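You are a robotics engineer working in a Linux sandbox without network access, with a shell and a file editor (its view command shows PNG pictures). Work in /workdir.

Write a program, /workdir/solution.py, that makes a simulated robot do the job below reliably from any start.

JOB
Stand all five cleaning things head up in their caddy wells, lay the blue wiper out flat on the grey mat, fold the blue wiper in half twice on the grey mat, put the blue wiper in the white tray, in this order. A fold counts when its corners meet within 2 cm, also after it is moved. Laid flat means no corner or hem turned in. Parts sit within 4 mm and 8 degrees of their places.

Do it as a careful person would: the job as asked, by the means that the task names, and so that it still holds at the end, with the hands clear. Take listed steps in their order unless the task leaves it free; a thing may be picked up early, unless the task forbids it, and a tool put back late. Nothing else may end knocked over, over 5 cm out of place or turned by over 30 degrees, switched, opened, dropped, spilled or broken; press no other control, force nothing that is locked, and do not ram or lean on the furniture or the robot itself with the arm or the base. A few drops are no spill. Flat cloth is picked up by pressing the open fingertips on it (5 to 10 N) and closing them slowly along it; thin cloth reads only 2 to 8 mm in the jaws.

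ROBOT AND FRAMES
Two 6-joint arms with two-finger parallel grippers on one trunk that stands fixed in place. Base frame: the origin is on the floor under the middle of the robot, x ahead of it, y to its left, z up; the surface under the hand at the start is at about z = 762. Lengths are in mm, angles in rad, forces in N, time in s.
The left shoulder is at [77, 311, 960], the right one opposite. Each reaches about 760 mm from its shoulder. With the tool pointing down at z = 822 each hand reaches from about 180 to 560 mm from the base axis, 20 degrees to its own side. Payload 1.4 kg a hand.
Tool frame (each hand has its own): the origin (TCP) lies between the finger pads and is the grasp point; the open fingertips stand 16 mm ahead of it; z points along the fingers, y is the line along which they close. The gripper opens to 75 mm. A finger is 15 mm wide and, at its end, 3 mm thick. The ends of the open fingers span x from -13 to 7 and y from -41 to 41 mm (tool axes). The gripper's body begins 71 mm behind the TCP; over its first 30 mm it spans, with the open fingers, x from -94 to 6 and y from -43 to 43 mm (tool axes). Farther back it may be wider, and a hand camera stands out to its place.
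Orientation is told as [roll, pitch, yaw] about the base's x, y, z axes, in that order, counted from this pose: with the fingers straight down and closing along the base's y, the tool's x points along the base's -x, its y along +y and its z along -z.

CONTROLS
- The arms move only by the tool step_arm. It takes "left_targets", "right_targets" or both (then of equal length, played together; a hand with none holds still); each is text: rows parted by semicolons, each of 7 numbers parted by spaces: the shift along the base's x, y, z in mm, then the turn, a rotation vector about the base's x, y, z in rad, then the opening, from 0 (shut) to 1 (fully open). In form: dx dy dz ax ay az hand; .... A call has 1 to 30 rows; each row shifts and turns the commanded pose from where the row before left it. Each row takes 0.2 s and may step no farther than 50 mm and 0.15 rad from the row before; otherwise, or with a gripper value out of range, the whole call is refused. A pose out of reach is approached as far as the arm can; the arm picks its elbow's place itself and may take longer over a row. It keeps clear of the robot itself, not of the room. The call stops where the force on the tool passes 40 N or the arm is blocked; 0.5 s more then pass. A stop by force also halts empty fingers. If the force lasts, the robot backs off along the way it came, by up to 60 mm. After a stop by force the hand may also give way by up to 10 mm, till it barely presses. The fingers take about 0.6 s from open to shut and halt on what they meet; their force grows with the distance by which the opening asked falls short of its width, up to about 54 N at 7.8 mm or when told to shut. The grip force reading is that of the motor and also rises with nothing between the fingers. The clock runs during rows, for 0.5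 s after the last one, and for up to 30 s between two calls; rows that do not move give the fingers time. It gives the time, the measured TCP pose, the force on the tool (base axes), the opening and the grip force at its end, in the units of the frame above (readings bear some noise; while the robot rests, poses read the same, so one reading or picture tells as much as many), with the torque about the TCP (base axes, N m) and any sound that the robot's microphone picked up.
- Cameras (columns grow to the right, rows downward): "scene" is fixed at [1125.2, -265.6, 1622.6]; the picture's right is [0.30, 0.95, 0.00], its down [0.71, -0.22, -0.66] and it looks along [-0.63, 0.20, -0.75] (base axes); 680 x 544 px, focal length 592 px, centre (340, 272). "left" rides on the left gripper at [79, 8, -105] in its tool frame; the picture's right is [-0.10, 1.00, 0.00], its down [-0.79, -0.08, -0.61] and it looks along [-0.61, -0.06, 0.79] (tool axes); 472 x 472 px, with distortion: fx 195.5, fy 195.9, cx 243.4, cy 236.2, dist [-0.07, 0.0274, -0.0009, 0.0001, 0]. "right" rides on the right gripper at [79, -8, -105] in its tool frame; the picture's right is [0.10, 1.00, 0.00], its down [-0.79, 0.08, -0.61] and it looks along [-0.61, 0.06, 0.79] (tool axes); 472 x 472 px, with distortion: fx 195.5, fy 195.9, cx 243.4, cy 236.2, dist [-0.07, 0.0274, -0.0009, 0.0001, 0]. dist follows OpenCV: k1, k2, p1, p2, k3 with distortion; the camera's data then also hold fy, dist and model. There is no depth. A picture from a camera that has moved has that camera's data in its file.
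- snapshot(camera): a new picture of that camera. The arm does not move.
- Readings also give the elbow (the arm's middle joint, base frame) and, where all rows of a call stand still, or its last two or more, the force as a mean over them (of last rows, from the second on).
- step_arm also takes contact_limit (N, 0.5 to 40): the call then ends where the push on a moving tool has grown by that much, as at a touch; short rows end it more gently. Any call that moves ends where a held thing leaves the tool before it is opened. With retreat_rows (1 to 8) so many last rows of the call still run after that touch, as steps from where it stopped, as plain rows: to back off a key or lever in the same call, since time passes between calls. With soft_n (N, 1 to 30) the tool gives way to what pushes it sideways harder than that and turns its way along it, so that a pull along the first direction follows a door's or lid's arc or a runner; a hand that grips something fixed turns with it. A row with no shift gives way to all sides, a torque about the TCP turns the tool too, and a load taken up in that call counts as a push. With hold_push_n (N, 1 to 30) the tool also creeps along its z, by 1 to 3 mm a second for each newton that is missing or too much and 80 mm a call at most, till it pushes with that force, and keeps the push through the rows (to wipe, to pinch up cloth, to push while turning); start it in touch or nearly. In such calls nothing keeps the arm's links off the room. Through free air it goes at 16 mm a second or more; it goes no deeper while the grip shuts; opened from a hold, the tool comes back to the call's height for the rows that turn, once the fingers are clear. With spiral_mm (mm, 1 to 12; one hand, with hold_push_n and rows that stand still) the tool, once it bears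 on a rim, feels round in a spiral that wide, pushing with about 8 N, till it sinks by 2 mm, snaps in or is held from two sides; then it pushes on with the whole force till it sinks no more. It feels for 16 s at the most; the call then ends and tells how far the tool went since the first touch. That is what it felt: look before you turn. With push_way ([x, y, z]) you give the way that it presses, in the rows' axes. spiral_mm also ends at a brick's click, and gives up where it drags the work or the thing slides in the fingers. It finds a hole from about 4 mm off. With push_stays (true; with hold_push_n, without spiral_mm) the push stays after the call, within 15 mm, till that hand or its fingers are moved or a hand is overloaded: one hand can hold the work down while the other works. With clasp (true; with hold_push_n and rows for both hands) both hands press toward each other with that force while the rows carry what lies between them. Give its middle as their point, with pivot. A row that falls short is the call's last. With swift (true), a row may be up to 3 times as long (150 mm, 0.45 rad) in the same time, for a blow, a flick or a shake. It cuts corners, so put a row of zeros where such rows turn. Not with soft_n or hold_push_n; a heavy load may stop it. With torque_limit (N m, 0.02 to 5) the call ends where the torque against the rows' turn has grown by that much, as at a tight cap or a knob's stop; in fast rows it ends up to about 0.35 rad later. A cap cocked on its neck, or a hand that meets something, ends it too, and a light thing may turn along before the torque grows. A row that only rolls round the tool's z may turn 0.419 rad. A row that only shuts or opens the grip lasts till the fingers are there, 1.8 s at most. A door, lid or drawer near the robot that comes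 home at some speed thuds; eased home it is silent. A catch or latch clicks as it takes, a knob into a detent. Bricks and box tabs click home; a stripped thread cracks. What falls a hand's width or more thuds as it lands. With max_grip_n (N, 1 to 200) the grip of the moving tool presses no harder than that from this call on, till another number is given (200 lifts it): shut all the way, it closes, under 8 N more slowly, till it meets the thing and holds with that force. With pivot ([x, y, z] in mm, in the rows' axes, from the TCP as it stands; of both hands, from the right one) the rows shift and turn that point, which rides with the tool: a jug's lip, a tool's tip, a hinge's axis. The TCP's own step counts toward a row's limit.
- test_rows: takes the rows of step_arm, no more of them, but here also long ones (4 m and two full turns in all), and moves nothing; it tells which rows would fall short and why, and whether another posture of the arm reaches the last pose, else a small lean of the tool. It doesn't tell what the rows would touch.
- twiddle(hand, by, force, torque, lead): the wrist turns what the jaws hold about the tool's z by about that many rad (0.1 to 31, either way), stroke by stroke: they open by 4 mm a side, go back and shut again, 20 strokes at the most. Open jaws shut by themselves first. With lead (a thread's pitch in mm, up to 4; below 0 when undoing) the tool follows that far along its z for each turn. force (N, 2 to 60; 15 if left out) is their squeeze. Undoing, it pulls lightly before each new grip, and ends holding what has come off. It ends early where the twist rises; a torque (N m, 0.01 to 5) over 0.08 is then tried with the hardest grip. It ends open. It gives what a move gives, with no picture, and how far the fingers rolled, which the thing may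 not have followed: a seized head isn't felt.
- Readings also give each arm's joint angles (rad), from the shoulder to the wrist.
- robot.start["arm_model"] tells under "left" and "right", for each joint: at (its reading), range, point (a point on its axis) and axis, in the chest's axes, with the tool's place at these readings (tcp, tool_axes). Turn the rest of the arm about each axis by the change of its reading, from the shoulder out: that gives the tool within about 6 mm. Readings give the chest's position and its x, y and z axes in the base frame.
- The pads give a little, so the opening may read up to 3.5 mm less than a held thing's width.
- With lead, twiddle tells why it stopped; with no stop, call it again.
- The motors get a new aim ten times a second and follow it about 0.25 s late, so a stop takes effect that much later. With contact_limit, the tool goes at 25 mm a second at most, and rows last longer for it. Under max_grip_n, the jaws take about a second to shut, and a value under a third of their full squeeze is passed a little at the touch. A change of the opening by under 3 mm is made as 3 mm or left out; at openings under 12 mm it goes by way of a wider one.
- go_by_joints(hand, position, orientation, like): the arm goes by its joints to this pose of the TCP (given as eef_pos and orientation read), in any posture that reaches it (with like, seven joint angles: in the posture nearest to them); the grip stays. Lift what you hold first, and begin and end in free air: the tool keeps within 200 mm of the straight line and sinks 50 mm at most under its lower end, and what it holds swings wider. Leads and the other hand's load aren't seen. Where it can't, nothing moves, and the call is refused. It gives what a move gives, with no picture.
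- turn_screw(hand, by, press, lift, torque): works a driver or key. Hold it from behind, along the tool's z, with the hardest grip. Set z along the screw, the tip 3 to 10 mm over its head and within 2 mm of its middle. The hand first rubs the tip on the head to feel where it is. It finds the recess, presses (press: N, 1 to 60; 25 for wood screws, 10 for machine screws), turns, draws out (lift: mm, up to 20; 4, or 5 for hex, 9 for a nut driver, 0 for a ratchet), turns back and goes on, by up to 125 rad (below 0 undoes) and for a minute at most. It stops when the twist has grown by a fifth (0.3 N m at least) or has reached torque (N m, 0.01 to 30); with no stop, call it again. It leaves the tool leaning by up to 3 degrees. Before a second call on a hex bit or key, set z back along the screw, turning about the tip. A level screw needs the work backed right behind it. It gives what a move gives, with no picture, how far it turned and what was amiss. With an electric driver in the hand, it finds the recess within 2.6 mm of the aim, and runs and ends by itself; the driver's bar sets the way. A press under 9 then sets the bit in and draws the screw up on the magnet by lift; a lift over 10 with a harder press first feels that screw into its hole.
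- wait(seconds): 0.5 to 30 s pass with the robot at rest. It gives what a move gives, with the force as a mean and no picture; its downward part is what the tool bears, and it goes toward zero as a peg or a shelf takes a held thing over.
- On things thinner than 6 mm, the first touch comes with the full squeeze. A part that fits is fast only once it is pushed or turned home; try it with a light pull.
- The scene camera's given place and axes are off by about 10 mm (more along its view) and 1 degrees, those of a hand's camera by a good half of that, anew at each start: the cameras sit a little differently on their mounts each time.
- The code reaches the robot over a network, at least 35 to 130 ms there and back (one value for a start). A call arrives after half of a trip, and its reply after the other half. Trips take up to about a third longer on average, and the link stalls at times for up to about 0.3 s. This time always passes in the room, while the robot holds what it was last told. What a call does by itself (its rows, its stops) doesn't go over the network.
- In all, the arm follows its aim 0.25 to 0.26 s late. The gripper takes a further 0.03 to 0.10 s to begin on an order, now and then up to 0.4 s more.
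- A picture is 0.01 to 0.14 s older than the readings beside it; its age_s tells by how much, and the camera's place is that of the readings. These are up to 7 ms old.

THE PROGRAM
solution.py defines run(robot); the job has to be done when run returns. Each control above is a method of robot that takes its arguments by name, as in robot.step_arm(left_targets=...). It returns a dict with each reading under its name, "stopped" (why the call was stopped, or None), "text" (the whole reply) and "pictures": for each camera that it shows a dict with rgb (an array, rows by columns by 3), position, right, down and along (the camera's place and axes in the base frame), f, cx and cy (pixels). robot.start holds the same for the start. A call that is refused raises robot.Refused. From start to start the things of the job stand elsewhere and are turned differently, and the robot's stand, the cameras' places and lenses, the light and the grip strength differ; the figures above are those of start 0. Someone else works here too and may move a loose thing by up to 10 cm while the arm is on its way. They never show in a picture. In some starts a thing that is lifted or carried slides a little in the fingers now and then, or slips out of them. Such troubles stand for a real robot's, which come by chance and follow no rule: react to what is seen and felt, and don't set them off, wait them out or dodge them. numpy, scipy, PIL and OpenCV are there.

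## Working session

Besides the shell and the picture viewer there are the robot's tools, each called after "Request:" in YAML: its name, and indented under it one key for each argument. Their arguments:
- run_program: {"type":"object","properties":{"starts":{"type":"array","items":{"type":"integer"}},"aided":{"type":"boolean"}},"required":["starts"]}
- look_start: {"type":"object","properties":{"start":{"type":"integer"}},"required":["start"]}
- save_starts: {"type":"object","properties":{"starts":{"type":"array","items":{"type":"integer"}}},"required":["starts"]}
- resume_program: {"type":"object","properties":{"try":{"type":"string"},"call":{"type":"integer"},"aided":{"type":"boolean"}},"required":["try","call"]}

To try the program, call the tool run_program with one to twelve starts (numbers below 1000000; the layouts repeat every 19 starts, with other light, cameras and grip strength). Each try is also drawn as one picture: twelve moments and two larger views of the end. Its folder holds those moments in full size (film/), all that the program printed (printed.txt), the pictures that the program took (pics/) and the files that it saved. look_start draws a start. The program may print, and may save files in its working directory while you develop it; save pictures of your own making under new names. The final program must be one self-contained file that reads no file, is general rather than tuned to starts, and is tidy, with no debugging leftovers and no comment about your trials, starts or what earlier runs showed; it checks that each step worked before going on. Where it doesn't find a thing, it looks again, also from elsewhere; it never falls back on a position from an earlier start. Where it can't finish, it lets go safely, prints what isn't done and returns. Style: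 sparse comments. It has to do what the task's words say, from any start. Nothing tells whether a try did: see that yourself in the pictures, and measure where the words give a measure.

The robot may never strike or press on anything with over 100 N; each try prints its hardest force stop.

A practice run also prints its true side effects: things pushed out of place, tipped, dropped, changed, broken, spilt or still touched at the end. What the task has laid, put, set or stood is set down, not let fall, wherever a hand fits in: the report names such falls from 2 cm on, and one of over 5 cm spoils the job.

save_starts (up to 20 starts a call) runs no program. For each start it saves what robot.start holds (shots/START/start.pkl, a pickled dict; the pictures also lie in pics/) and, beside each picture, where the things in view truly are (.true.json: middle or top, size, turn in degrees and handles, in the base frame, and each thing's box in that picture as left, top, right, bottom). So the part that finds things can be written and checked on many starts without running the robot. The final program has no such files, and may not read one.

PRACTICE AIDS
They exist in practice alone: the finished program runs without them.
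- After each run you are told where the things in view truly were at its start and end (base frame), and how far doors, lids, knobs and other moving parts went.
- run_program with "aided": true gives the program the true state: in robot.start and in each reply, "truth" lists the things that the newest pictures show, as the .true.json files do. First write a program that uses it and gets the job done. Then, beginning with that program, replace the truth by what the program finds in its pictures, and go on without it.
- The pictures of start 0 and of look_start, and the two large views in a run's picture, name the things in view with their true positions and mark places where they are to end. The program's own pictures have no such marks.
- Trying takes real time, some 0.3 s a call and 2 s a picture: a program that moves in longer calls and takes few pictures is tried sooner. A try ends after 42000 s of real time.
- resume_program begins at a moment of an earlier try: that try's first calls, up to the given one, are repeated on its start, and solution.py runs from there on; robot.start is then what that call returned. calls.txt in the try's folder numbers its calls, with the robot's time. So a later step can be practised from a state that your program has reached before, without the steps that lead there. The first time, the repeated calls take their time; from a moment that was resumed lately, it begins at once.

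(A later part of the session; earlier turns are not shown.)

```bash
cd /workdir && cat cv.py && cat src/sheet.py && cat src/folds.py
```

```text
# cv.py ncols size run_start:lo-hi[/tag,tag] ... : upright crops of hand views / scene crops round the cloth, with true corners
exec(open('dev.py').read())
nc,S=int(sys.argv[1]),int(sys.argv[2]); ims=[]
for a in sys.argv[3:]:
    a,_,tags=a.partition('/'); r,rg=a.split(':'); r=r.replace('_','_start'); D=load_run('runs/'+r)
    rgs=[list(map(int,x.split('-'))) for x in rg.split(',')]
    for e in D['log']:
        if not any(x[0]<=e['n']<=x[-1] for x in rgs) or tags and e['tag'] not in tags.split(','): continue
        v=view_of(e); t=tdict(e['truth'] or []).get('blue wiper'); im=np.clip(v.raw*v.image.mean((0,1))/v.raw.mean((0,1))*1.15,0,255).astype(np.uint8)
        c=fixed_of(D,np.array(t['own_corners'])) if t else np.zeros((0,3)); px=v.project(c)
        if e['cam']=='scene':
            m=ndimage.label(v.map('wiper')>.6)[0]; m=m==1+np.bincount(m.ravel())[1:].argmax(); ys,xs=np.nonzero(m)
            h=max(np.ptp(xs),np.ptp(ys))//2+14; o=vec((xs.min()+xs.max())//2-h,(ys.min()+ys.max())//2-h); w=2*h
        else:
            w=int(os.environ.get('W',260)); o=vec(243-w//2,215-w*.6)
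        s=S/w; A=np.array([[s,0,-o[0]*s],[0,s,-o[1]*s]])
        if e['cam']!='scene': A=np.array([[-1,0,S],[0,-1,S]])@np.r_[A,[[0,0,1]]]
        im=cv2.warpAffine(im,A,(S,S),flags=cv2.INTER_CUBIC)
        for k,p in enumerate(px): dots(im,A@np.r_[p,1],[(255,0,0),(0,255,0),(255,255,0),(255,0,255)][k],r=2)
        text(im,f"{r[9:]} #{e['n']} {e['tag']}"); ims.append(im)
save('a',grid(ims,nc))
def crossing(first, second):
    """Where two level lines, each a point and a direction, meet."""
    (p, u), (q, v) = first, second
    sine = np.cross(u, v)[2]
    return p + u * np.cross(q - p, v)[2] / (sine if abs(sine) > 1e-3 else 1e-3)


def line_through(points):
    ux, uy, x, y = cv2.fitLine(np.float32(points[:, :2]), cv2.DIST_HUBER, 2.0, 0.01, 0.01).ravel()
    return vec(x, y, MAT_TOP), vec(ux, uy, 0)


Corner = namedtuple("Corner", "index point inward angle")


class Sheet:
    """The wiper's outline as seen from above, pieced together from pictures."""

    CELL = 2.0
    GRID = np.stack(np.meshgrid(np.arange(140, 900, CELL), np.arange(-720, 520, CELL), [MAT_TOP], indexing="ij"), -1)[:, :, 0]

    def __init__(self, view, solids=(), z=MAT_TOP):
        self.z = z
        self.blue = view.evidence(self.GRID + (z + 1.5 - MAT_TOP) * Z, "wiper")[0]
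        for solid in solids:
            self.blue[solid.gap(self.GRID + 5 * Z) < 5] = 0
        self.trace()

    def refine(self, view, centre, radius=90):
        """Takes a part of the outline from a closer picture; what stands up is cut back by both pictures."""
        near = np.linalg.norm((self.GRID - centre)[..., :2], axis=-1) < radius
        blue, shown = view.evidence(self.GRID[near] + (self.z + 1.5 - MAT_TOP) * Z, "wiper")
        if shown[self.blue[near] > 0.5].any() and blue[shown & (self.blue[near] > 0.5)].mean() < 0.4:
            raise Trouble("the blue wiper isn't where it was seen")
        self.blue[near] = np.where(shown, np.minimum(blue, ndimage.maximum_filter(self.blue, 9)[near]), self.blue[near])
        self.trace()

    def trace(self):
        mask = cv2.morphologyEx(np.uint8(self.blue > 0.55), cv2.MORPH_OPEN, np.ones((2, 2), np.uint8), anchor=(0, 0))
        mask = np.roll(mask, (1, 1), (0, 1))
        contour = max(cv2.findContours(mask, cv2.RETR_EXTERNAL, cv2.CHAIN_APPROX_NONE)[0], key=cv2.contourArea, default=None)
        if contour is None or cv2.contourArea(contour) * self.CELL ** 2 < 4000:
            raise Trouble("the blue wiper isn't in sight")
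        ring = ndimage.gaussian_filter1d(self.GRID[contour[:, 0, 1], contour[:, 0, 0]], 1.0, axis=0, mode="wrap")
        twice = np.cross(ring, np.roll(ring, -1, 0))[:, 2].sum()
        ring = np.concatenate([ring, ring[:1]])[::1 if twice > 0 else -1]
        run = np.r_[0, np.cumsum(np.linalg.norm(np.diff(ring, axis=0), axis=1))]
        self.ring = np.stack([np.interp(np.arange(0, run[-1], self.CELL), run, ring[:, k]) for k in range(3)], 1)
        self.area = abs(twice) / 2 + run[-1] * self.CELL / 2
        self.box = np.c_[cv2.boxPoints(cv2.minAreaRect(np.float32(self.ring[:, :2]))), np.full(4, MAT_TOP)]
        self.middle = self.box.mean(0)
        self.corners = self.find_corners()

    def stretch(self, first, last):
        return self.ring[np.arange(first, first + (last - first) % len(self.ring) + 1) % len(self.ring)]

    def find_corners(self):
        before, after = (unit(np.roll(self.ring, k, 0) - self.ring) for k in (12, -12))
        angles = np.arctan2(np.cross(after, before)[:, 2], (after * before).sum(1)) % (2 * np.pi)
        corners = []
        for k in np.flatnonzero((angles == ndimage.minimum_filter1d(angles, 21, mode="wrap")) & (angles < 2.5)):
            point = crossing(line_through(self.stretch(k - 14, k - 3)), line_through(self.stretch(k + 3, k + 14)))
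            corners.append(Corner(k, point if norm(point - self.ring[k]) < 7 else self.ring[k], unit(before[k] + after[k]), angles[k]))
        return corners

    def corner_near(self, point):
        return min(self.corners, key=lambda corner: norm(corner.point - point) + 15 * corner.angle)

    def edge_point(self, point, out):
        """The outermost place of the outline on a line through the point."""
        aside = np.abs(np.cross(self.ring - point, out)[:, 2])
        reach = ((self.ring - point) @ out)[aside < max(6, aside.min() + 1)]
        return point + out * np.median(reach[reach > reach.max() - 8])

    def quad(self):
        """The corners at which the outline's sides would meet: near right, far right, far left, near left."""
        corners = self.box[np.argsort([bearing(corner - self.middle) for corner in self.box])]
        for reach in (40, 20):
            lines = []
            for a, b in zip(corners, np.roll(corners, -1, 0)):
                along, across = (self.ring - a) @ (b - a) / norm(b - a) ** 2, np.cross(self.ring - a, unit(b - a))[:, 2]
                side = self.ring[(np.abs(along - 0.5) < 0.42) & (np.abs(across) < reach)]
                lines.append(line_through(side) if len(side) > 20 else (a, unit(b - a)))
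            corners = np.array([crossing(lines[k - 1], lines[k]) for k in range(4)])
        return corners

    def misfit(self, length, width):
        """By how many mm the outline departs from a rectangle: in its sides' lengths, in their course, and at each corner."""
        corners = self.quad()
        ends = np.roll(corners, -1, 0)
        sides = np.linalg.norm(ends - corners, axis=1)
        size = min(np.abs(sides - np.tile(pair, 2)).max() for pair in ((length, width), (width, length)))
        gaps = np.linalg.norm(self.ring[:, None] - corners, axis=2)
        strays = np.abs([np.cross(self.ring - a, unit(b - a))[:, 2] for a, b in zip(corners, ends)]).min(0)
        return float(size), float(strays[gaps.min(1) > 30].max()), gaps.min(0)
def blade(tip, course, pitch, gap=0.0, flip=0.0):
    """The hand on its side, pointing along the course, with its lower fingertip at this point; then turned over about x."""
    T = at_tip(vec(*tip), rot(-flip * X) @ tool_pose((0, 0, 0), course - np.pi / 2, np.pi / 2 - pitch, course)[:3, :3])
    return shifted(T, gap / 2 * T[:3, 1])


def frame_at(point, left):
    return pose(point, rot((bearing(left) - np.pi / 2) * Z))


class Folder(Wiper):
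    """Folds the blue wiper and puts it away."""

    COURSES = (1.15, 1.3, 1.45, 1.57)

    def __init__(self, rig):
        super().__init__(rig)
        self.stage = 0

    @staticmethod
    def lying_down(tip):
        return [blade(tip + shift, *rest) for shift, *rest in ((8 * Z, 0.35, 0.6), (vec(4, 0, 6), 0.45, 0.55, 66))]

    @staticmethod
    def furrow(far_right, course):
        """The lower finger's way along under the strip's right end."""
        spots = (((-130, 20, 4), 0.8, 0.52), ((-129, 18, 3), course, 0.44), ((-65, 18, 3), course, 0.44), ((-62, 25, 4), course, 0.44))
        return [far_right @ blade(*spot, 66) for spot in spots]

    def fold_once(self):
        """Lays the wiper down doubled, with the crease toward the robot; the right hand's lower finger stays under it."""
        rig, arm = self.rig, self.right
        corners = np.array([(x, y, 0) for x in (-15, 137) for y in (-155, 141)])
        places = itertools.product(self.COURSES[:3], (0.1, 0.2, 0), (20, 30, 10, 0, -15), (375, 350, 400))
        ends = ((course, pose((x, self.mat[1] + dy, MAT_TOP), rot(turn * Z))) for course, turn, dy, x in places)
        ends = [end for course, end in ends if self.on_mat(apply(end, corners), 10)
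                and rig.allows({arm: end @ (self.lying_down(-133 * Y) + self.furrow(pose((140, -163, 0)), course))}, 4, gap=66)]
        self.lift_ridge(0.5)
        self.lay_doubled(self.sideways, SIDE / 2 - 21, ends)
        frame = frame_at(vec(*tip_of(arm.aim)[:2], MAT_TOP), self.left.tip - arm.tip)
        self.slip_off(self.left)
        rig.park(self.left)
        shut, opened = frame @ self.lying_down(0 * Y)
        rig.move({arm: shut}, 10)
        rig.play({arm: between(shut, opened, 8)}, {arm: np.linspace(0, 66 / 75, 9)[1:]})
        STATE["tag"] = "half"; rig.look("right")  #DBG
        size, stray, blunt = self.glance(MAT_TOP + 2).misfit(SIDE, SIDE / 2)
        pairs(self, 1); log("NOTE misfit", round(size), round(stray), blunt.round(), self.on_mat(), (arm.tip - self.mat * Y).round(), round(bearing(frame[:3, 0]), 2))  #DBG
        if size > 25 or blunt[1:].max() > 18 or not self.on_mat():
            raise Trouble("the first fold came out askew")

    def slide(self, poses, lag=0 * Z):
        """Slides the lower finger over the mat and clamps what lies on it."""
        rig, arm = self.rig, self.right
        self.holds[arm] = None
        if not rig.move({arm: [shifted(arm.pushing(T, -1.2 * Z), lag) for T in poses]}, 7):
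            raise Trouble("the finger doesn't get under the blue wiper")
        STATE["tag"] = "under"; rig.look("right"); log("NOTE under", arm.tip - tip_of(poses[-1]), arm.force)  #DBG
        shut = shifted(poses[-1], 15 * Z - arm.opening * 75 / 2 * poses[-1][:3, 1])
        shut = at_tip(tip_of(shut), shut[:3, :3] @ rot(0.05 * X))
        rig.play({arm: between(arm.aim, shut, 7)}, {arm: np.linspace(arm.opening, 0, 8)[1:]})
        rig.grip({arm: 0.0})
        STATE["tag"] = "shut"; rig.look("right"); log("NOTE clamp", arm.gap)  #DBG

    def trailing(self, left):
        """The far and near corners of the end that trails from the right hand."""
        sheet = self.glance(MAT_TOP + 2)
        sheet.blue[(sheet.GRID - self.right.tip) @ left < 60] = 0
        sheet.trace()
        return sheet.quad()[2:]

    def fold_again(self):
        """Clamps the strip's right end in the middle, draws the strip within reach and turns the end over like a page."""
        rig, arm = self.rig, self.right
        _, far_right, far_left, _ = self.sheet.quad()
        left = unit(far_left - far_right)
        frame = frame_at(far_right, left)
        course = max(self.COURSES, key=lambda course: min(5, rig.clearance({arm: self.furrow(frame, course)}, 66).min()))
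        self.slide(self.furrow(frame, course))
        self.check_holds()
        x = apply(inv(frame), arm.tip)[0]
        turn = ((-252, 42, 0.6), (-219, 58, 1.2), (-174, 62, 1.55), (-124, 62, 1.55), (-70, 50, 1.3), (-32, 22, 1.1))
        arc = lambda frame: [frame @ blade((x, y, z), course, 0.47, 0, flip) for y, z, flip in turn]
        back = next((back for back in range(0, 170, 10) if arm.reaches(arc(frame_at(far_left - (back + 40) * left, left))[-3:], 0).all()), 170)
        log("NOTE course", course, "back", back, "x", round(x))  #DBG
        if back:
            self.carry({arm: [frame @ blade((x, y, 36), course, 0.47) for y in (25, 30 - back)]}, 14)
            STATE["tag"] = "drawn"  #DBG
            far_left, near_left = self.trailing(left)
            left = np.cross(Z, unit(far_left - near_left))
            pairs(self, "drawn")  #DBG
        self.carry({arm: arc(frame_at(far_left, left))}, 15)
        STATE["tag"] = "arc"; rig.look("scene"); log("NOTE z axis", arm.pose[:3, 2] * 10, arm.tip - far_left)  #DBG
        rig.play({arm: leaned(arm, between(arm.aim, shifted(arm.aim, 30 * left + 12 * Z), 5))}, {arm: np.linspace(0.15, 0.7, 5)})
        self.withdraw(arm)
        if not (self.folded() and self.on_mat()):
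            raise Trouble("the second fold came out askew")

    def folded(self, z=MAT_TOP + 4):
        size, stray, blunt = self.survey(z).misfit(SIDE / 2, SIDE / 2)
        pairs(self, 2); log("NOTE misfit", round(size), round(stray), blunt.round(), self.on_mat())  #DBG
        return size < 21 and stray < 16 and blunt.max() < 18

    def scoop(self):
        """Clamps all four layers of the packet at its second crease."""
        rig, arm = self.rig, self.right
        near_right, far_right, far_left, near_left = self.sheet.quad()
        frame = frame_at((near_right + far_right) / 2, far_left + near_left - far_right - near_right)
        at = lambda depth, course: frame @ blade(((depth - 75) / np.tan(course), depth, 2), course, 0.39, 66)
        course = next((course for course in self.COURSES if rig.allows({arm: [at(-18, course), at(78, course)]}, 3, gap=66)), None)
        if course is None:
            raise Trouble("there is no room to take the folded wiper")
        rig.travel(arm, shifted(at(-18, course), 50 * Z), 66 / 75)
        lag = self.lower({arm: at(-18, course)})[arm]
        self.slide([at(depth, course) for depth in (-18, -10, 78)], lag)
        self.check_holds()
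        return frame[:3, 1], course

    def put_away(self):
        """Trails the packet low, crease first, over the tray's rim and draws the finger out from under it."""
        rig, arm, tray = self.rig, self.right, locate_tray(self.rig)
        tray = pose(vec(*tray[:2, 3], TABLE + 4), rot(wrap(4 * bearing(tray[:3, 0])) / 4 * Z))
        left, course = self.scoop()
        start, gate = vec(*arm.tip[:2], MAT_TOP), apply(tray, 185 * Y)
        held = lambda frame, spot, course, flip=0.5: frame @ blade(spot, course, 0, 0, flip)
        final = next((c for c in np.arange(course, 0.7, -0.05) if arm.reaches([held(tray, (0, y, 30), c) for y in (185, -50)]).all()), 0.7)
        self.carry({arm: [held(frame_at(start, left), (0, -15, 35), course),
                          held(frame_at(0.7 * start + 0.3 * gate, left + unit(start - gate)), (0, 0, 35), final),
                          held(tray, (0, 185, 40), final), held(tray, (0, 135, 42), final)]}, 16)
        STATE["tag"] = "gate"; rig.look("scene")  #DBG
        self.carry({arm: [held(tray, (0, 90, 42), final), held(tray, (0, 45, 38), final)]}, 16)
        ring = apply(inv(tray), self.glance(TABLE + 27).ring)
        tip = apply(inv(tray), arm.tip)
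        x = np.clip(tip[0] - (ring[:, 0].min() + ring[:, 0].max()) / 2, -25, 25)
        y = np.clip(tip[1] - ring[:, 1].max() + 72, -62, 0)
        log("NOTE over rim", tip.round(), ring[:, :2].min(0), ring[:, :2].max(0), round(x), round(y), course, round(final, 2))  #DBG
        ways = ({arm: [held(tray, (x, y, 22), final, flip), held(tray, (x - 25, y - 55, 46), final, flip)]} for flip in (0.5, 0.65, 0.8, 0.95))
        down, out = self.first_allowed(ways, margin=6)[arm]
        self.carry({arm: down}, 14)
        STATE["tag"] = "down"; rig.look("scene")  #DBG
        rig.play({arm: leaned(arm, between(down, out, 8))}, {arm: 0.35})
        self.withdraw(arm)
        neat, ring = self.folded(TABLE + 8), apply(inv(tray), self.sheet.ring)
        log("NOTE in tray", ring[:, :2].min(0), ring[:, :2].max(0))  #DBG
        if not neat or np.abs(ring[:, :2]).max() > 118:
            raise Trouble("the blue wiper doesn't lie folded in the tray")

    def finish(self):
        """Goes through the stages, and begins anew where the folds have come apart."""
        stages, setbacks = (self.spread, self.fold_once, self.fold_again, self.put_away), 0
        if self.stage == 2: self.glance(MAT_TOP + 2); self.holds[self.right] = None  #DBG
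        elif self.stage: self.survey(MAT_TOP + 2 * self.stage - 2)  #DBG
        while self.stage < len(stages):
            checkpoint(self.rig, "stage%d" % self.stage, stage=self.stage)  #DBG
            try:
                stages[self.stage]()
                self.stage += 1
            except Trouble as trouble:  #DBG
                log("TROUBLE SETBACK", trouble, why())  #DBG
                """  #DBG
            except Trouble:
                """  #DBG
                self.let_go()
                setbacks += 1
                if setbacks > SETBACKS or not self.stage: raise  #DBG
                if setbacks > 6 or not self.stage:
                    raise
                if self.stage < 3 or not self.folded():
                    self.stage = 0
```

```bash
cd /workdir && python3 cv.py 6 260 107_58:243-572/survey 107_59:192-445/survey 107_63:368-755/survey
```

```text
(no output)
```

View /workdir/v/a.png

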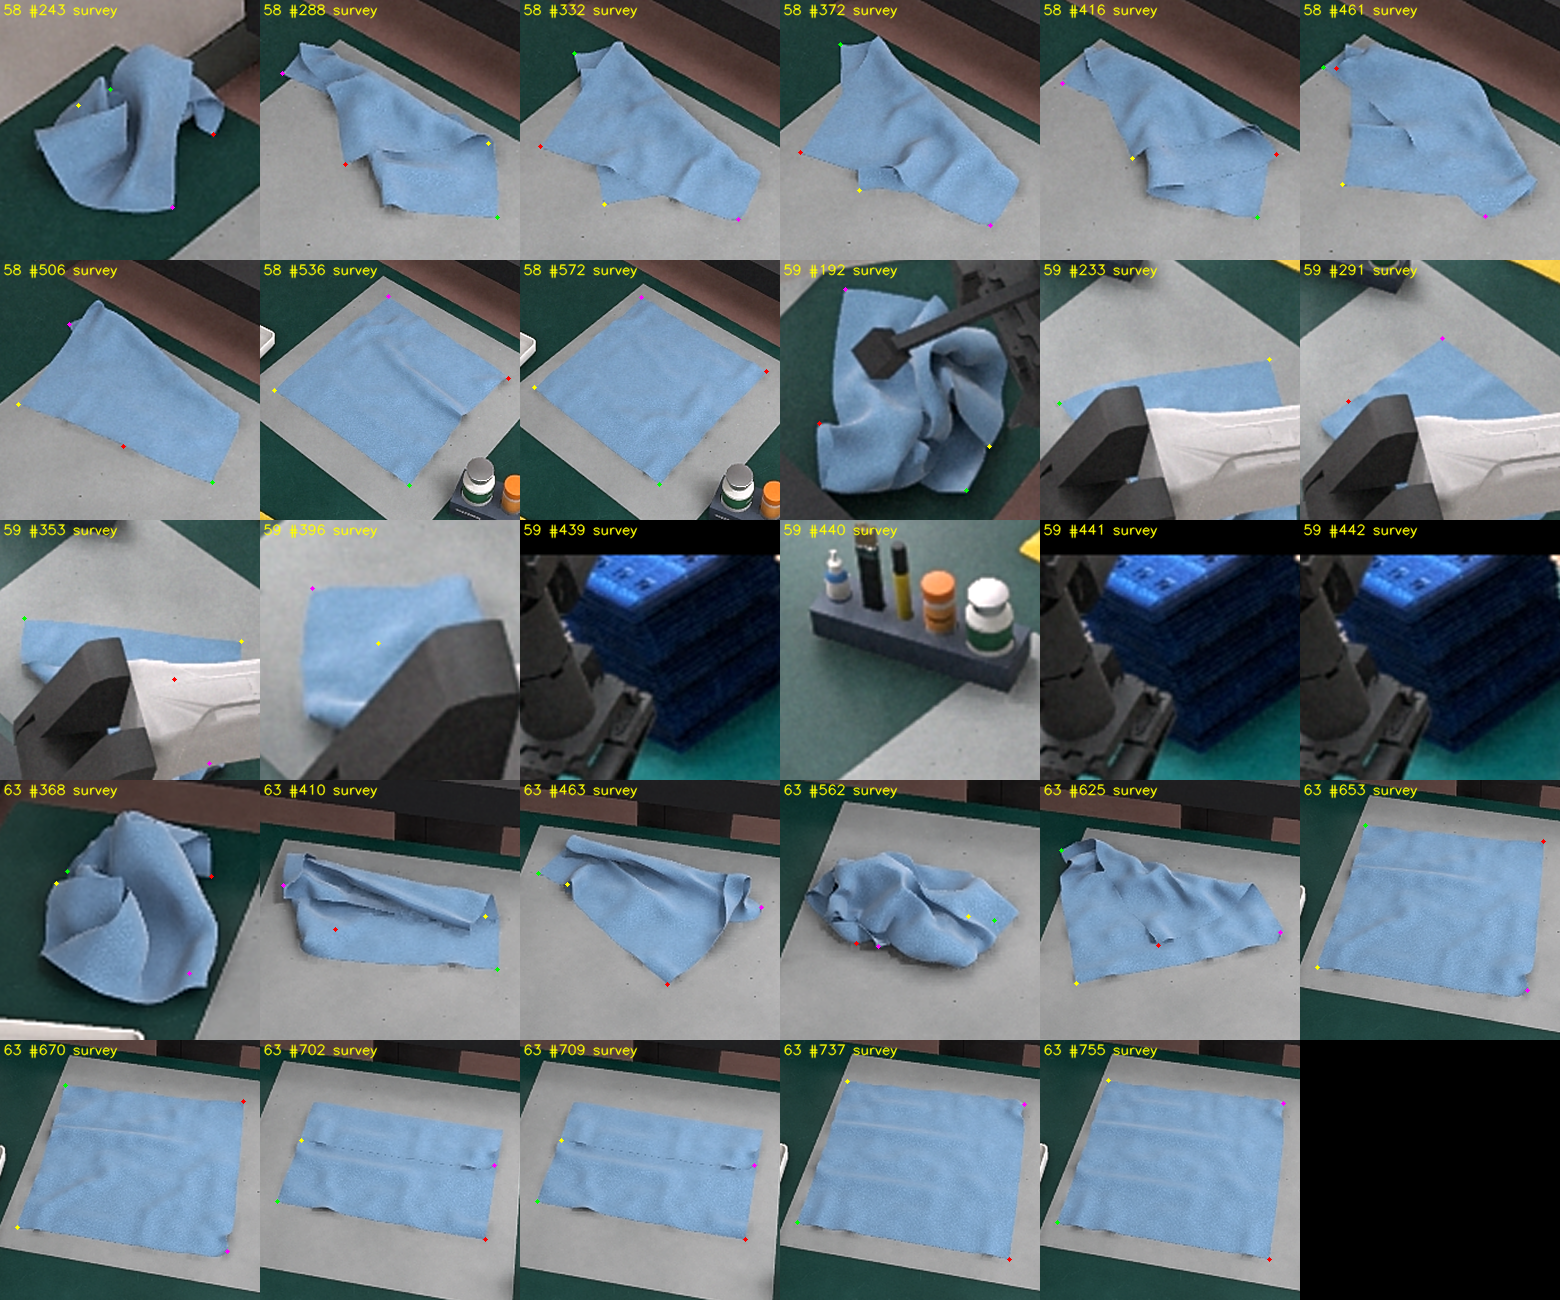

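```bash
cd /workdir && python3 - <<'EOF'
import json,glob,re
seen={}
for f in sorted(glob.glob('runs/*_start*/pics/000_scene.json'))+sorted(glob.glob('shots/*/pics/000_scene.json')):
    n=int(re.search(r'(?:start|shots/)(\d+)',f).group(1))
    if n in seen: continue
    j=json.load(open(f)); seen[n]=j
for n in sorted(seen,key=lambda n:(n%19,n)): j=seen[n]; print(n%19,n,[round(x) for x in j['position']],[round(x,2) for x in j['along']],round(j['f']))
EOF
ls runs/107_start59/pics | head -5; ls shots | wc -l
```

```text
0 0 [1125, -266, 1623] [-0.63, 0.2, -0.75] 592
0 19 [1164, -634, 1898] [-0.54, 0.36, -0.76] 676
0 38 [984, -429, 1672] [-0.53, 0.28, -0.8] 510
0 57 [748, 1164, 1617] [-0.29, -0.8, -0.53] 747
1 1 [847, -820, 1517] [-0.44, 0.55, -0.71] 484
1 20 [992, -743, 1487] [-0.54, 0.49, -0.68] 506
1 39 [784, -640, 1729] [-0.36, 0.38, -0.85] 449
1 58 [997, 381, 1694] [-0.53, -0.43, -0.73] 598
2 2 [1221, 66, 1469] [-0.81, -0.16, -0.56] 568
2 21 [1124, -460, 1471] [-0.68, 0.33, -0.65] 571
2 40 [833, 723, 1446] [-0.44, -0.71, -0.54] 692
2 59 [-91, -491, 1735] [0.42, 0.4, -0.81] 569
3 3 [1256, -118, 2037] [-0.54, 0.12, -0.83] 747
3 22 [963, -469, 1624] [-0.51, 0.36, -0.78] 498
3 41 [1010, -362, 1665] [-0.51, 0.28, -0.81] 514
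4 4 [1284, -174, 1483] [-0.74, 0.2, -0.64] 645
4 23 [1097, 257, 1713] [-0.59, -0.2, -0.78] 584
4 42 [1408, -118, 1906] [-0.65, 0.12, -0.75] 747
5 5 [1279, -247, 1445] [-0.75, 0.24, -0.61] 626
5 24 [1078, -524, 1507] [-0.58, 0.42, -0.7] 530
5 43 [1270, -257, 1456] [-0.74, 0.24, -0.63] 624
6 6 [1334, 623, 1661] [-0.69, -0.45, -0.57] 741
6 25 [1242, -114, 1414] [-0.82, 0.09, -0.56] 569
6 44 [891, -521, 1618] [-0.47, 0.4, -0.79] 487
6 63 [1103, 107, 1613] [-0.7, -0.14, -0.7] 586
7 7 [1242, 163, 1516] [-0.79, -0.1, -0.61] 576
7 26 [1301, 170, 1418] [-0.85, -0.12, -0.52] 565
7 64 [1059, 170, 1716] [-0.63, -0.1, -0.77] 602
8 8 [1219, -252, 2024] [-0.53, 0.18, -0.83] 746
8 27 [1080, -13, 1737] [-0.58, 0.06, -0.81] 617
9 9 [448, 745, 1741] [-0.02, -0.55, -0.83] 492
9 28 [1267, -144, 1424] [-0.78, 0.22, -0.59] 576
9 47 [1102, 123, 1686] [-0.64, -0.02, -0.76] 584
9 66 [1121, 629, 1463] [-0.66, -0.49, -0.57] 578
10 10 [998, -411, 1656] [-0.51, 0.32, -0.8] 506
10 29 [817, -406, 1775] [-0.36, 0.29, -0.89] 471
11 11 [1205, 252, 1552] [-0.76, -0.27, -0.59] 554
11 30 [804, -654, 1619] [-0.42, 0.46, -0.78] 462
11 68 [814, -461, 1762] [-0.39, 0.29, -0.87] 464
12 12 [1185, -170, 1514] [-0.72, 0.18, -0.67] 650
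12 31 [998, 18, 1748] [-0.56, 0.02, -0.83] 644
12 50 [937, -602, 1466] [-0.56, 0.49, -0.67] 520
12 69 [881, -335, 1730] [-0.44, 0.24, -0.86] 539
13 13 [1170, -180, 1682] [-0.6, 0.15, -0.79] 572
13 32 [1264, -444, 1424] [-0.7, 0.36, -0.62] 577
13 51 [627, -658, 1705] [-0.2, 0.5, -0.84] 472
14 14 [982, -460, 2026] [-0.42, 0.28, -0.86] 715
14 33 [1102, 232, 1591] [-0.69, -0.19, -0.7] 561
14 71 [1067, -49, 1644] [-0.63, 0.08, -0.77] 636
15 15 [1156, -88, 1634] [-0.63, 0.13, -0.76] 586
16 16 [900, -494, 1752] [-0.39, 0.31, -0.87] 472
16 35 [1268, -119, 1562] [-0.75, 0.02, -0.66] 584
16 54 [1060, -583, 1574] [-0.53, 0.41, -0.74] 508
16 73 [1127, -408, 1626] [-0.58, 0.28, -0.76] 541
17 17 [1104, -418, 1553] [-0.64, 0.29, -0.71] 546
17 36 [1247, -593, 1844] [-0.59, 0.34, -0.73] 706
17 74 [1002, -305, 1709] [-0.53, 0.2, -0.82] 528
18 18 [1051, 372, 1626] [-0.58, -0.43, -0.69] 598
18 37 [895, -575, 1692] [-0.43, 0.36, -0.83] 469
18 56 [1266, -322, 1458] [-0.77, 0.19, -0.61] 656
18 75 [890, -650, 1639] [-0.43, 0.42, -0.79] 472
000_left.json
000_left.png
000_right.json
000_right.png
000_scene.json
19
```

Request:
save_starts:
  starts: [200,201,202,203,204,205,206,207,208,209,210,211,212,213,214,215,216,217,218,219]

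```text
shots/200: start.pkl, pics/000_scene.true.json, pics/000_right.true.json, pics/000_left.true.json
shots/201: start.pkl, pics/000_scene.true.json, pics/000_right.true.json, pics/000_left.true.json
shots/202: start.pkl, pics/000_scene.true.json, pics/000_right.true.json, pics/000_left.true.json
shots/203: start.pkl, pics/000_scene.true.json, pics/000_right.true.json, pics/000_left.true.json
shots/204: start.pkl, pics/000_scene.true.json, pics/000_right.true.json, pics/000_left.true.json
shots/205: start.pkl, pics/000_scene.true.json, pics/000_right.true.json, pics/000_left.true.json
shots/206: start.pkl, pics/000_scene.true.json, pics/000_right.true.json, pics/000_left.true.json
shots/207: start.pkl, pics/000_scene.true.json, pics/000_right.true.json, pics/000_left.true.json
shots/208: start.pkl, pics/000_scene.true.json, pics/000_right.true.json, pics/000_left.true.json
shots/209: start.pkl, pics/000_scene.true.json, pics/000_right.true.json, pics/000_left.true.json
shots/210: start.pkl, pics/000_scene.true.json, pics/000_right.true.json, pics/000_left.true.json
shots/211: start.pkl, pics/000_scene.true.json, pics/000_right.true.json, pics/000_left.true.json
shots/212: start.pkl, pics/000_scene.true.json, pics/000_right.true.json, pics/000_left.true.json
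shots/213: start.pkl, pics/000_scene.true.json, pics/000_right.true.json, pics/000_left.true.json
shots/214: start.pkl, pics/000_scene.true.json, pics/000_right.true.json, pics/000_left.true.json
shots/215: start.pkl, pics/000_scene.true.json, pics/000_right.true.json, pics/000_left.true.json
shots/216: start.pkl, pics/000_scene.true.json, pics/000_right.true.json, pics/000_left.true.json
shots/217: start.pkl, pics/000_scene.true.json, pics/000_right.true.json, pics/000_left.true.json
shots/218: start.pkl, pics/000_scene.true.json, pics/000_right.true.json, pics/000_left.true.json
shots/219: start.pkl, pics/000_scene.true.json, pics/000_right.true.json, pics/000_left.true.json
```

```bash
cd /workdir && cat src/rig.py src/space.py
```

```text
class Trouble(Exception):
    """Something that the current step can't cope with."""


def between(A, B, count):
    twist = twist_between(A, B)
    return [nudged(A, twist * (k + 1) / count) for k in range(count)]


def steps_for(A, B, speed):
    twist = twist_between(A, B)
    return max(1, int(np.ceil(max(norm(twist[:3]) / speed, norm(twist[3:]) * 335 / speed))))


def find_square(view, colour, half, z):
    """Pose of the level rectangle of this colour that stands out best from the table."""
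    cell, best = 6.0, (-1.0, None)
    ticks = np.arange(-150, 151) * cell
    for yaw in np.radians(np.arange(-45, 45, 5)):
        frame = pose((450, 0, z), rot(yaw * Z))
        points = apply(frame, np.stack(np.meshgrid(ticks, ticks, [0], indexing="ij"), -1)[:, :, 0])
        own, table = (view.evidence(points, name)[0] for name in (colour, "table"))
        inner, outer = (tuple(np.round(2 * (np.array(half)[::-1] + more) / cell).astype(int) | 1) for more in (-3, 20))
        total = lambda image, size: cv2.boxFilter(image, -1, size, normalize=False, borderType=cv2.BORDER_CONSTANT)
        ring = (total(table - own, outer) - total(table - own, inner)) / (np.prod(outer) - np.prod(inner))
        score = (total(own - table, inner) / np.prod(inner) + ring) / 2
        at = np.unravel_index(score.argmax(), score.shape)
        if score[at] > best[0]:
            best = (float(score[at]), pose(points[at], frame[:3, :3]))
    return best[1]


class Rig:
    """The robot: motion in true poses, and pictures with true camera poses."""

    def __init__(self, robot):
        self.robot = robot
        self.arms = {side: Arm(robot.start, side) for side in SIDES}
        self.left, self.right = self.arms["left"], self.arms["right"]
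        self.gains = {camera: vec(1.06, 1, 1) for camera in ("scene", *SIDES)}
        self.scene_pose = self.mat = None
        self.solids = {}
        self.reply = robot.start

    def other(self, arm):
        return self.right if arm is self.left else self.left

    def note(self, reply):
        self.reply = reply
        for arm in self.arms.values():
            arm.take(reply)

    def wait(self, seconds):
        self.note(self.robot.wait(seconds=seconds))

    def play(self, paths, openings=None, **options):
        """Plays one row for each true pose; False if the robot stopped or fell short."""
        count = max(len(path) for path in paths.values())
        commands, grips = {}, {}
        for arm, path in paths.items():
            path = np.array(list(path) + [path[-1]] * (count - len(path)))
            joints = arm.joints_for(path)
            if (arm.chain.margin(joints) < min(-0.03, arm.chain.margin(arm.joints) - 0.03)).any():
                raise Trouble(f"a move lies beyond the {arm.side} arm's reach")
            commands[arm] = arm.chain.forward(joints)
            grips[arm] = np.broadcast_to((openings or {}).get(arm, arm.opening), count)
        rows = {arm: [] for arm in paths}
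        for k in range(count):
            before = {arm: commands[arm][k - 1] if k else arm.command for arm in paths}
            parts = max(steps_for(before[arm], commands[arm][k], 147 if options.get("swift") else 49) for arm in paths)
            for arm in paths:
                twist = twist_between(before[arm], commands[arm][k]) / parts
                twist[np.abs(twist) < vec(*[0.02] * 3, *[1e-4] * 3)] = 0
                rows[arm] += [np.r_[twist, grips[arm][k]]] * parts
        for first in range(0, len(rows[arm]), 30):
            batch = {arm: rows[arm][first:first + 30] for arm in paths}
            text = {arm.side + "_targets": ";".join(" ".join(f"{v:.5f}" for v in row) for row in batch[arm]) for arm in paths}
            self.note(self.robot.step_arm(**text, **options))
            stopped = self.reply["stopped"] or any("out of reach" in key for key in self.reply)
            for arm in paths:
                arm.opening = batch[arm][-1][6]
                for row in batch[arm]:
                    arm.command = nudged(arm.command, row[:6])
                trace(self, arm, batch[arm], options)  #DBG
                if stopped or "hold_push_n" in options or "soft_n" in options:
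                    arm.command = arm.reading
                if stopped and np.ptp(grips[arm]):
                    arm.opening = min(1.0, arm.gap / 75)
            if stopped:
                log("stopped", self.reply["stopped"], [self.reply[key] for key in self.reply if "out of reach" in key])  #DBG
                return False
        return True

    def plan(self, goals, speed=40, starts=None):
        """Straight moves, together, through one pose or a list of poses for each arm."""
        stops = {arm: [starts[arm] if starts else arm.aim, *np.reshape(goal, (-1, 4, 4))] for arm, goal in goals.items()}
        paths = {arm: [] for arm in goals}
        for k in range(1, len(next(iter(stops.values())))):
            count = max(steps_for(way[k - 1], way[k], speed) for way in stops.values())
            for arm, way in stops.items():
                paths[arm] += between(way[k - 1], way[k], count)
        return paths

    def move(self, goals, speed=40, openings=None, **options):
        return self.play(self.plan(goals, speed), openings, **options)

    def clearance(self, paths, gap=None, skip=()):
        """For each row, the least distance of the moving arms from the things, the trunk and each other."""
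        solids = [body for name, body in self.solids.items() if name not in skip]
        balls = {arm: arm.balls(paths[arm], gap) if arm in paths else arm.balls([arm.aim]) for arm in self.arms.values()}
        return np.min([apart(*balls.values()) - 10] + [room(balls[arm], solids) for arm in paths], 0)

    def allows(self, paths, margin=6, **options):
        STATE["asked"] = (self, paths, options)  #DBG
        return all(arm.reaches(path, 0.02).all() for arm, path in paths.items()) and self.clearance(paths, **options).min() > margin

    def travel(self, arm, goal, opening=None):
        """Swings the arm to a pose, over or round what is in the way."""
        if arm.tip[2] < TABLE + 35:
            self.play({arm: leaned(arm, between(arm.aim, shifted(arm.aim, 60 * Z), 3))})
        start, gap = arm.aim, max(arm.gap, 75 * (opening or 0))
        lowest = lambda path: np.min((lambda centres, radii: centres[..., 2] - radii)(*arm.balls(path, gap)), -1)
        floor = min(TABLE + 80, lowest([start, goal]).min() - 3)
        ends = self.clearance({arm: [start, goal]}, gap)
        if ends[1] < -4:
            raise Trouble(f"there is no room for the {arm.side} arm")
        raised = lambda T, z, aside=0: leaned(arm, shifted(T, vec(0, aside * arm.sign, max(0, z - T[2, 3]))))[0]
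        ways = [[]] + [[raised(start, z, aside), raised(goal, z, aside)] for aside in (0, 70) for z in (860, 920, 980, 1040)]
        ways += [[raised(start, z), self.rest_pose(arm), raised(goal, z)] for z in (920, 1020)]
        for margin in (min(25, ends.min() - 3), min(8, ends.min() - 5)):
            for way in ways:
                stops = [start, *way, goal]
                path = np.concatenate([self.joint_path(arm, a, b) for a, b in zip(stops, stops[1:])])
                if self.allows({arm: path}, margin, gap=gap) and lowest(path).min() > floor:
                    if self.play({arm: path}, None if opening is None else {arm: opening}):
                        return
                    raise Trouble(f"the {arm.side} arm was stopped on its way")
        raise Trouble(f"there is no free way for the {arm.side} arm")

    def settle(self, goals, within=1.2, tries=3):
        """Aims beyond the goals by what the joints' friction holds the tools back."""
        for _ in range(tries):
            misses = {arm: level(tip_of(goal) - arm.tip) for arm, goal in goals.items()}
            aims = {arm: [shifted(arm.aim, miss)] for arm, miss in misses.items() if within < norm(miss) < 15}
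            if not aims:
                break
            self.play(aims)

    def joint_path(self, arm, start, goal, speed=42):
        first, last = arm.joints_for(np.array([start, goal]))
        rough = arm.tool_at(np.linspace(first, last, 7))
        count = max(steps_for(a, b, speed / 6) for a, b in zip(rough, rough[1:]))
        return arm.tool_at(np.linspace(first, last, count + 1)[1:])

    def grip(self, openings, rows=1, **options):
        still = {arm: [arm.aim] * rows for arm in openings}
        ramps = {arm: np.linspace(arm.opening, value, rows + 1)[1:] for arm, value in openings.items()}
        return self.play(still, ramps, **options)

    def look(self, camera, picture=None):
        picture = picture or self.robot.snapshot(camera=camera)["pictures"][camera]
        view = View(picture, self.gains[camera])
        view.name = camera
        if camera in self.arms:
            arm = self.arms[camera]
            view.pose = arm.pose @ arm.true_mount()
            for corners in (PALM, finger_corners(arm.gap, -1), finger_corners(arm.gap, 1)):
                view.cover(apply(arm.pose, corners))
        elif self.scene_pose is not None:
            view.pose = self.scene_pose
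        for arm in self.arms.values():
            if arm.side != camera and self.scene_pose is not None:
                view.cover_balls(*arm.balls(arm.pose))
        record(self, view, picture)  #DBG
        return view

    def balance(self, view):
        ticks = np.linspace(-0.9, 0.9, 25)
        points = apply(self.mat.pose, np.stack(np.meshgrid(*np.outer(MAT_HALF, ticks), [0]), -1).reshape(-1, 3))
        pixels = view.project(points)
        colours = view.sample(pixels[view.shows(pixels)])
        colours = colours[likeness(colours, "white") > 0.1]
        if len(colours) > 40:
            grey = np.median(colours, 0)
            self.gains[view.name] = self.gains[view.name] * (140 if view.name == "scene" else grey[1]) / grey

    def find_mat(self):
        """Finds the mat, which then is the landmark for all cameras."""
        view = self.look("scene")
        self.mat = Body(MAT, find_square(view, "white", MAT_HALF, MAT_TOP))
        self.balance(view)
        view, fits = self.look("scene"), []
        for shift in (0, 35 * X, -35 * X, 35 * Y, -35 * Y):
            mat = Body(MAT, shifted(self.mat.pose, shift), spread_of((15, 15, 0.01), (0.001, 0.001, 4)))
            view.pose, view.spread = view.told, spread_of(10, 0.7)
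            align([view], [mat], (14, 8, 4, 2, 2))
            fits.append((mat.share, mat.pose, view.pose))
            if mat.share > 0.75:
                break
        share, self.mat.pose, place = max(fits, key=lambda fit: fit[0])
        log("mat share %.2f" % share, len(fits))  #DBG
        self.scene_pose = place if share > 0.5 else None
        return share > 0.5

    def learn(self, arm):
        """Takes a picture with the hand's camera and improves the arm's model from the mat in it."""
        view = self.look(arm.side)
        self.register(arm, view)
        return view

    def register(self, arm, view):
        told, spread, wide = view.pose, arm.camera_spread(arm.joints), spread_of(25, 4)
        doubt = np.sqrt(np.diag(spread))
        starts = [(told, spread, 4 + 3 * doubt[:3].max() + 630 * doubt[3:].max()), (told, wide, 28)]
        if not arm.sightings:
            starts += [(shifted(told, self.mat.pose[:3, 3] - find_square(view, "white", MAT_HALF, MAT_TOP)[:3, 3]), wide, 40)]
        found = share = 0
        for view.pose, view.spread, reach in starts:
            align([view], [self.mat], [r for r in (40, 28, 18, 12, 8, 5) if r <= reach] + [3, 2, 2])
            if self.mat.found > 1.12 * found:
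                found, share, best = self.mat.found, self.mat.share, (view.pose, view.info)
            if share > 0.88:
                break
        view.pose, view.spread = told, None
        log("register", arm.side, "found %.0f share %.2f" % (found, share), found and twist_between(told, best[0]) * vec(1, 1, 1, 57.3, 57.3, 57.3))  #DBG
        if found < 50 or share < 0.5:
            return False
        view.pose, view.info = best
        if not self.left.sightings + self.right.sightings:
            # The hand knows its place better than the scene camera knows the mat's.
            shift = level((arm.reading - view.pose @ inv(arm.mount))[:3, 3])
            view.pose, self.mat.pose, self.scene_pose = (shifted(T, shift) for T in (view.pose, self.mat.pose, self.scene_pose))
        arm.add_sighting(view, arm.joints)
        arm.calibrate()
        return True

    def calibrate(self, arm):
        """Shows the mat to the hand's camera from several postures."""
        centre, side = self.mat.pose[:3, 3], arm.sign
        looks = [(-20, 20, 235, 0.0, 0.15, 0.0), (10, 110, 200, -0.9, 0.3, -0.6), (30, -40, 180, 0.7, 0.35, 0.0),
                 (110, 90, 190, -1.5, 0.55, 0.0), (-70, 120, 170, -0.5, 0.5, -1.6), (-60, 10, 240, 0.2, 0.55, 0.2),
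                 (-40, 170, 230, -1.3, 0.3, 1.0), (230, 30, 155, -0.3, 0.45, -0.3)]
        for x, y, z, yaw, lean, way in looks:
            place = centre + vec(x, y * side, z)
            place[0] = max(place[0], 350)
            for back in range(0, 300, 15):
                goal = tool_pose(place - back * unit((place - arm.chain.base) * vec(1, 1, 0)), yaw * side, lean, way * side)
                if arm.reaches(goal, 0.08):
                    self.play({arm: self.joint_path(arm, arm.aim, goal)}, {arm: 1.0})
                    self.wait(0.5)
                    view = self.look(arm.side)
                    if self.register(arm, view):
                        if len(arm.sightings) == 1:
                            self.balance(view)
                        arm.add_fingertips(view)
                    break
        if len(arm.sightings) < 3:
            raise Trouble(f"the {arm.side} hand's camera could not be calibrated on the mat")
        arm.calibrate()

    def rest_pose(self, arm):
        return tool_pose((270, 440 * arm.sign, 1010), 0.5 * arm.sign, 0.15, 0.6 * arm.sign)

    def park(self, *arms):
        for arm in arms or sorted(self.arms.values(), key=lambda arm: arm.tip[0]):
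            if norm(twist_between(arm.aim, self.rest_pose(arm))) > 5:
                self.travel(arm, self.rest_pose(arm))
def apart(first, second):
    """Least distance between two arms' balls, for each of their poses."""
    (a, ra), (b, rb) = ((centres[..., radii > 3.5, :], radii[radii > 3.5]) for centres, radii in (first, second))
    squares = (a ** 2).sum(-1)[..., None] + (b ** 2).sum(-1)[..., None, :] - 2 * a @ np.swapaxes(b, -1, -2)
    return (np.sqrt(np.maximum(squares, 0)) - ra[:, None] - rb).min((-1, -2))


def nearness(balls, solid):
    centres, radii = balls
    near = np.linalg.norm(centres - solid.pose[:3, 3], axis=-1) < radii + solid.shape.length + solid.shape.radius + 40
    gap = np.full(near.shape, 200.0)
    gap[near] = solid.gap(centres[near])
    return (gap - radii).min(-1)


def room(balls, solids):
    """Least distance of the balls from the robot's trunk and these bodies, for each pose."""
    centres, radii = balls
    gaps = [(BEAM.gap(centres[..., :-12, :]) - radii[:-12]).min(-1) - 8, BEAM.gap(centres[..., -13, :]) - 48]
    return np.min(gaps + [nearness(balls, solid) for solid in solids], 0)


def level(v):
    return np.asarray(v) * vec(1, 1, 0)


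def tip_of(T):
    return T[..., :3, :3] @ TIP + T[..., :3, 3]


def at_tip(tip, R):
    """Tool poses of orientation R that have the fingertips at this point."""
    place = tip - R[..., :3, :3] @ TIP
    T = np.zeros(place.shape[:-1] + (4, 4))
    T[..., :3, :3], T[..., :3, 3], T[..., 3, 3] = R[..., :3, :3], place, 1
    return T


def leaned(arm, path, square=False, margin=0.1):
    """The poses, leaned outward no more than the arm's reach asks; if square, only about the line of the fingertips."""
    path = np.reshape(path, (-1, 4, 4))
    tips = tip_of(path)
    axes = -path[:, :3, 1] if square else np.cross(unit(level(tips - arm.chain.base)), Z)

    def by(leans):
        turned = Rotation.from_rotvec((axes * leans[..., None]).reshape(-1, 3)).as_matrix()
        return at_tip(tips, turned.reshape(leans.shape + (3, 3)) @ path[:, :3, :3])

    leans = np.arange(0, 1.5, 0.05)
    margins = arm.chain.margin(arm.joints_for(by(np.tile(leans[:, None], len(path)))))
    least = leans[(np.minimum(margins, margin) - leans[:, None] * 1e-3).argmax(0)]
    if len(path) > 2:
        least[:-1] = ndimage.uniform_filter1d(ndimage.maximum_filter1d(least, 3), 3)[:-1]
    return by(least)
```

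Request:
save_starts:
  starts: [220,221,222,223,224,225,226,227,228,229,230,231,232,233,234,235,236,237,238,239]

```text
shots/220: start.pkl, pics/000_scene.true.json, pics/000_right.true.json, pics/000_left.true.json
shots/221: start.pkl, pics/000_scene.true.json, pics/000_right.true.json, pics/000_left.true.json
shots/222: start.pkl, pics/000_scene.true.json, pics/000_right.true.json, pics/000_left.true.json
shots/223: start.pkl, pics/000_scene.true.json, pics/000_right.true.json, pics/000_left.true.json
shots/224: start.pkl, pics/000_scene.true.json, pics/000_right.true.json, pics/000_left.true.json
shots/225: start.pkl, pics/000_scene.true.json, pics/000_right.true.json, pics/000_left.true.json
shots/226: start.pkl, pics/000_scene.true.json, pics/000_right.true.json, pics/000_left.true.json
shots/227: start.pkl, pics/000_scene.true.json, pics/000_right.true.json, pics/000_left.true.json
shots/228: start.pkl, pics/000_scene.true.json, pics/000_right.true.json, pics/000_left.true.json
shots/229: start.pkl, pics/000_scene.true.json, pics/000_right.true.json, pics/000_left.true.json
shots/230: start.pkl, pics/000_scene.true.json, pics/000_right.true.json, pics/000_left.true.json
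shots/231: start.pkl, pics/000_scene.true.json, pics/000_right.true.json, pics/000_left.true.json
shots/232: start.pkl, pics/000_scene.true.json, pics/000_right.true.json, pics/000_left.true.json
shots/233: start.pkl, pics/000_scene.true.json, pics/000_right.true.json, pics/000_left.true.json
shots/234: start.pkl, pics/000_scene.true.json, pics/000_right.true.json, pics/000_left.true.json
shots/235: start.pkl, pics/000_scene.true.json, pics/000_right.true.json, pics/000_left.true.json
shots/236: start.pkl, pics/000_scene.true.json, pics/000_right.true.json, pics/000_left.true.json
shots/237: start.pkl, pics/000_scene.true.json, pics/000_right.true.json, pics/000_left.true.json
shots/238: start.pkl, pics/000_scene.true.json, pics/000_right.true.json, pics/000_left.true.json
shots/239: start.pkl, pics/000_scene.true.json, pics/000_right.true.json, pics/000_left.true.json
```

Request:
save_starts:
  starts: [240,241,242,243,244,245,246,247,248,249,250,251,252,253,254,255,256,257,258,259]

```text
shots/240: start.pkl, pics/000_scene.true.json, pics/000_right.true.json, pics/000_left.true.json
shots/241: start.pkl, pics/000_scene.true.json, pics/000_right.true.json, pics/000_left.true.json
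shots/242: start.pkl, pics/000_scene.true.json, pics/000_right.true.json, pics/000_left.true.json
shots/243: start.pkl, pics/000_scene.true.json, pics/000_right.true.json, pics/000_left.true.json
shots/244: start.pkl, pics/000_scene.true.json, pics/000_right.true.json, pics/000_left.true.json
shots/245: start.pkl, pics/000_scene.true.json, pics/000_right.true.json, pics/000_left.true.json
shots/246: start.pkl, pics/000_scene.true.json, pics/000_right.true.json, pics/000_left.true.json
shots/247: start.pkl, pics/000_scene.true.json, pics/000_right.true.json, pics/000_left.true.json
shots/248: start.pkl, pics/000_scene.true.json, pics/000_right.true.json, pics/000_left.true.json
shots/249: start.pkl, pics/000_scene.true.json, pics/000_right.true.json, pics/000_left.true.json
shots/250: start.pkl, pics/000_scene.true.json, pics/000_right.true.json, pics/000_left.true.json
shots/251: start.pkl, pics/000_scene.true.json, pics/000_right.true.json, pics/000_left.true.json
shots/252: start.pkl, pics/000_scene.true.json, pics/000_right.true.json, pics/000_left.true.json
shots/253: start.pkl, pics/000_scene.true.json, pics/000_right.true.json, pics/000_left.true.json
shots/254: start.pkl, pics/000_scene.true.json, pics/000_right.true.json, pics/000_left.true.json
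shots/255: start.pkl, pics/000_scene.true.json, pics/000_right.true.json, pics/000_left.true.json
shots/256: start.pkl, pics/000_scene.true.json, pics/000_right.true.json, pics/000_left.true.json
shots/257: start.pkl, pics/000_scene.true.json, pics/000_right.true.json, pics/000_left.true.json
shots/258: start.pkl, pics/000_scene.true.json, pics/000_right.true.json, pics/000_left.true.json
shots/259: start.pkl, pics/000_scene.true.json, pics/000_right.true.json, pics/000_left.true.json
```

Request:
save_starts:
  starts: [260,261,262,263,264,265,266,267,268,269,270,271,272,273,274,275,276,277,278,279]

```text
shots/260: start.pkl, pics/000_scene.true.json, pics/000_right.true.json, pics/000_left.true.json
shots/261: start.pkl, pics/000_scene.true.json, pics/000_right.true.json, pics/000_left.true.json
shots/262: start.pkl, pics/000_scene.true.json, pics/000_right.true.json, pics/000_left.true.json
shots/263: start.pkl, pics/000_scene.true.json, pics/000_right.true.json, pics/000_left.true.json
shots/264: start.pkl, pics/000_scene.true.json, pics/000_right.true.json, pics/000_left.true.json
shots/265: start.pkl, pics/000_scene.true.json, pics/000_right.true.json, pics/000_left.true.json
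shots/266: start.pkl, pics/000_scene.true.json, pics/000_right.true.json, pics/000_left.true.json
shots/267: start.pkl, pics/000_scene.true.json, pics/000_right.true.json, pics/000_left.true.json
shots/268: start.pkl, pics/000_scene.true.json, pics/000_right.true.json, pics/000_left.true.json
shots/269: start.pkl, pics/000_scene.true.json, pics/000_right.true.json, pics/000_left.true.json
shots/270: start.pkl, pics/000_scene.true.json, pics/000_right.true.json, pics/000_left.true.json
shots/271: start.pkl, pics/000_scene.true.json, pics/000_right.true.json, pics/000_left.true.json
shots/272: start.pkl, pics/000_scene.true.json, pics/000_right.true.json, pics/000_left.true.json
shots/273: start.pkl, pics/000_scene.true.json, pics/000_right.true.json, pics/000_left.true.json
shots/274: start.pkl, pics/000_scene.true.json, pics/000_right.true.json, pics/000_left.true.json
shots/275: start.pkl, pics/000_scene.true.json, pics/000_right.true.json, pics/000_left.true.json
shots/276: start.pkl, pics/000_scene.true.json, pics/000_right.true.json, pics/000_left.true.json
shots/277: start.pkl, pics/000_scene.true.json, pics/000_right.true.json, pics/000_left.true.json
shots/278: start.pkl, pics/000_scene.true.json, pics/000_right.true.json, pics/000_left.true.json
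shots/279: start.pkl, pics/000_scene.true.json, pics/000_right.true.json, pics/000_left.true.json
```

Request:
save_starts:
  starts: [280,281,282,283,284,285,286,287,288,289,290,291,292,293,294,295,296,297,298,299]

```text
shots/280: start.pkl, pics/000_scene.true.json, pics/000_right.true.json, pics/000_left.true.json
shots/281: start.pkl, pics/000_scene.true.json, pics/000_right.true.json, pics/000_left.true.json
shots/282: start.pkl, pics/000_scene.true.json, pics/000_right.true.json, pics/000_left.true.json
shots/283: start.pkl, pics/000_scene.true.json, pics/000_right.true.json, pics/000_left.true.json
shots/284: start.pkl, pics/000_scene.true.json, pics/000_right.true.json, pics/000_left.true.json
shots/285: start.pkl, pics/000_scene.true.json, pics/000_right.true.json, pics/000_left.true.json
shots/286: start.pkl, pics/000_scene.true.json, pics/000_right.true.json, pics/000_left.true.json
shots/287: start.pkl, pics/000_scene.true.json, pics/000_right.true.json, pics/000_left.true.json
shots/288: start.pkl, pics/000_scene.true.json, pics/000_right.true.json, pics/000_left.true.json
shots/289: start.pkl, pics/000_scene.true.json, pics/000_right.true.json, pics/000_left.true.json
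shots/290: start.pkl, pics/000_scene.true.json, pics/000_right.true.json, pics/000_left.true.json
shots/291: start.pkl, pics/000_scene.true.json, pics/000_right.true.json, pics/000_left.true.json
shots/292: start.pkl, pics/000_scene.true.json, pics/000_right.true.json, pics/000_left.true.json
shots/293: start.pkl, pics/000_scene.true.json, pics/000_right.true.json, pics/000_left.true.json
shots/294: start.pkl, pics/000_scene.true.json, pics/000_right.true.json, pics/000_left.true.json
shots/295: start.pkl, pics/000_scene.true.json, pics/000_right.true.json, pics/000_left.true.json
shots/296: start.pkl, pics/000_scene.true.json, pics/000_right.true.json, pics/000_left.true.json
shots/297: start.pkl, pics/000_scene.true.json, pics/000_right.true.json, pics/000_left.true.json
shots/298: start.pkl, pics/000_scene.true.json, pics/000_right.true.json, pics/000_left.true.json
shots/299: start.pkl, pics/000_scene.true.json, pics/000_right.true.json, pics/000_left.true.json
```

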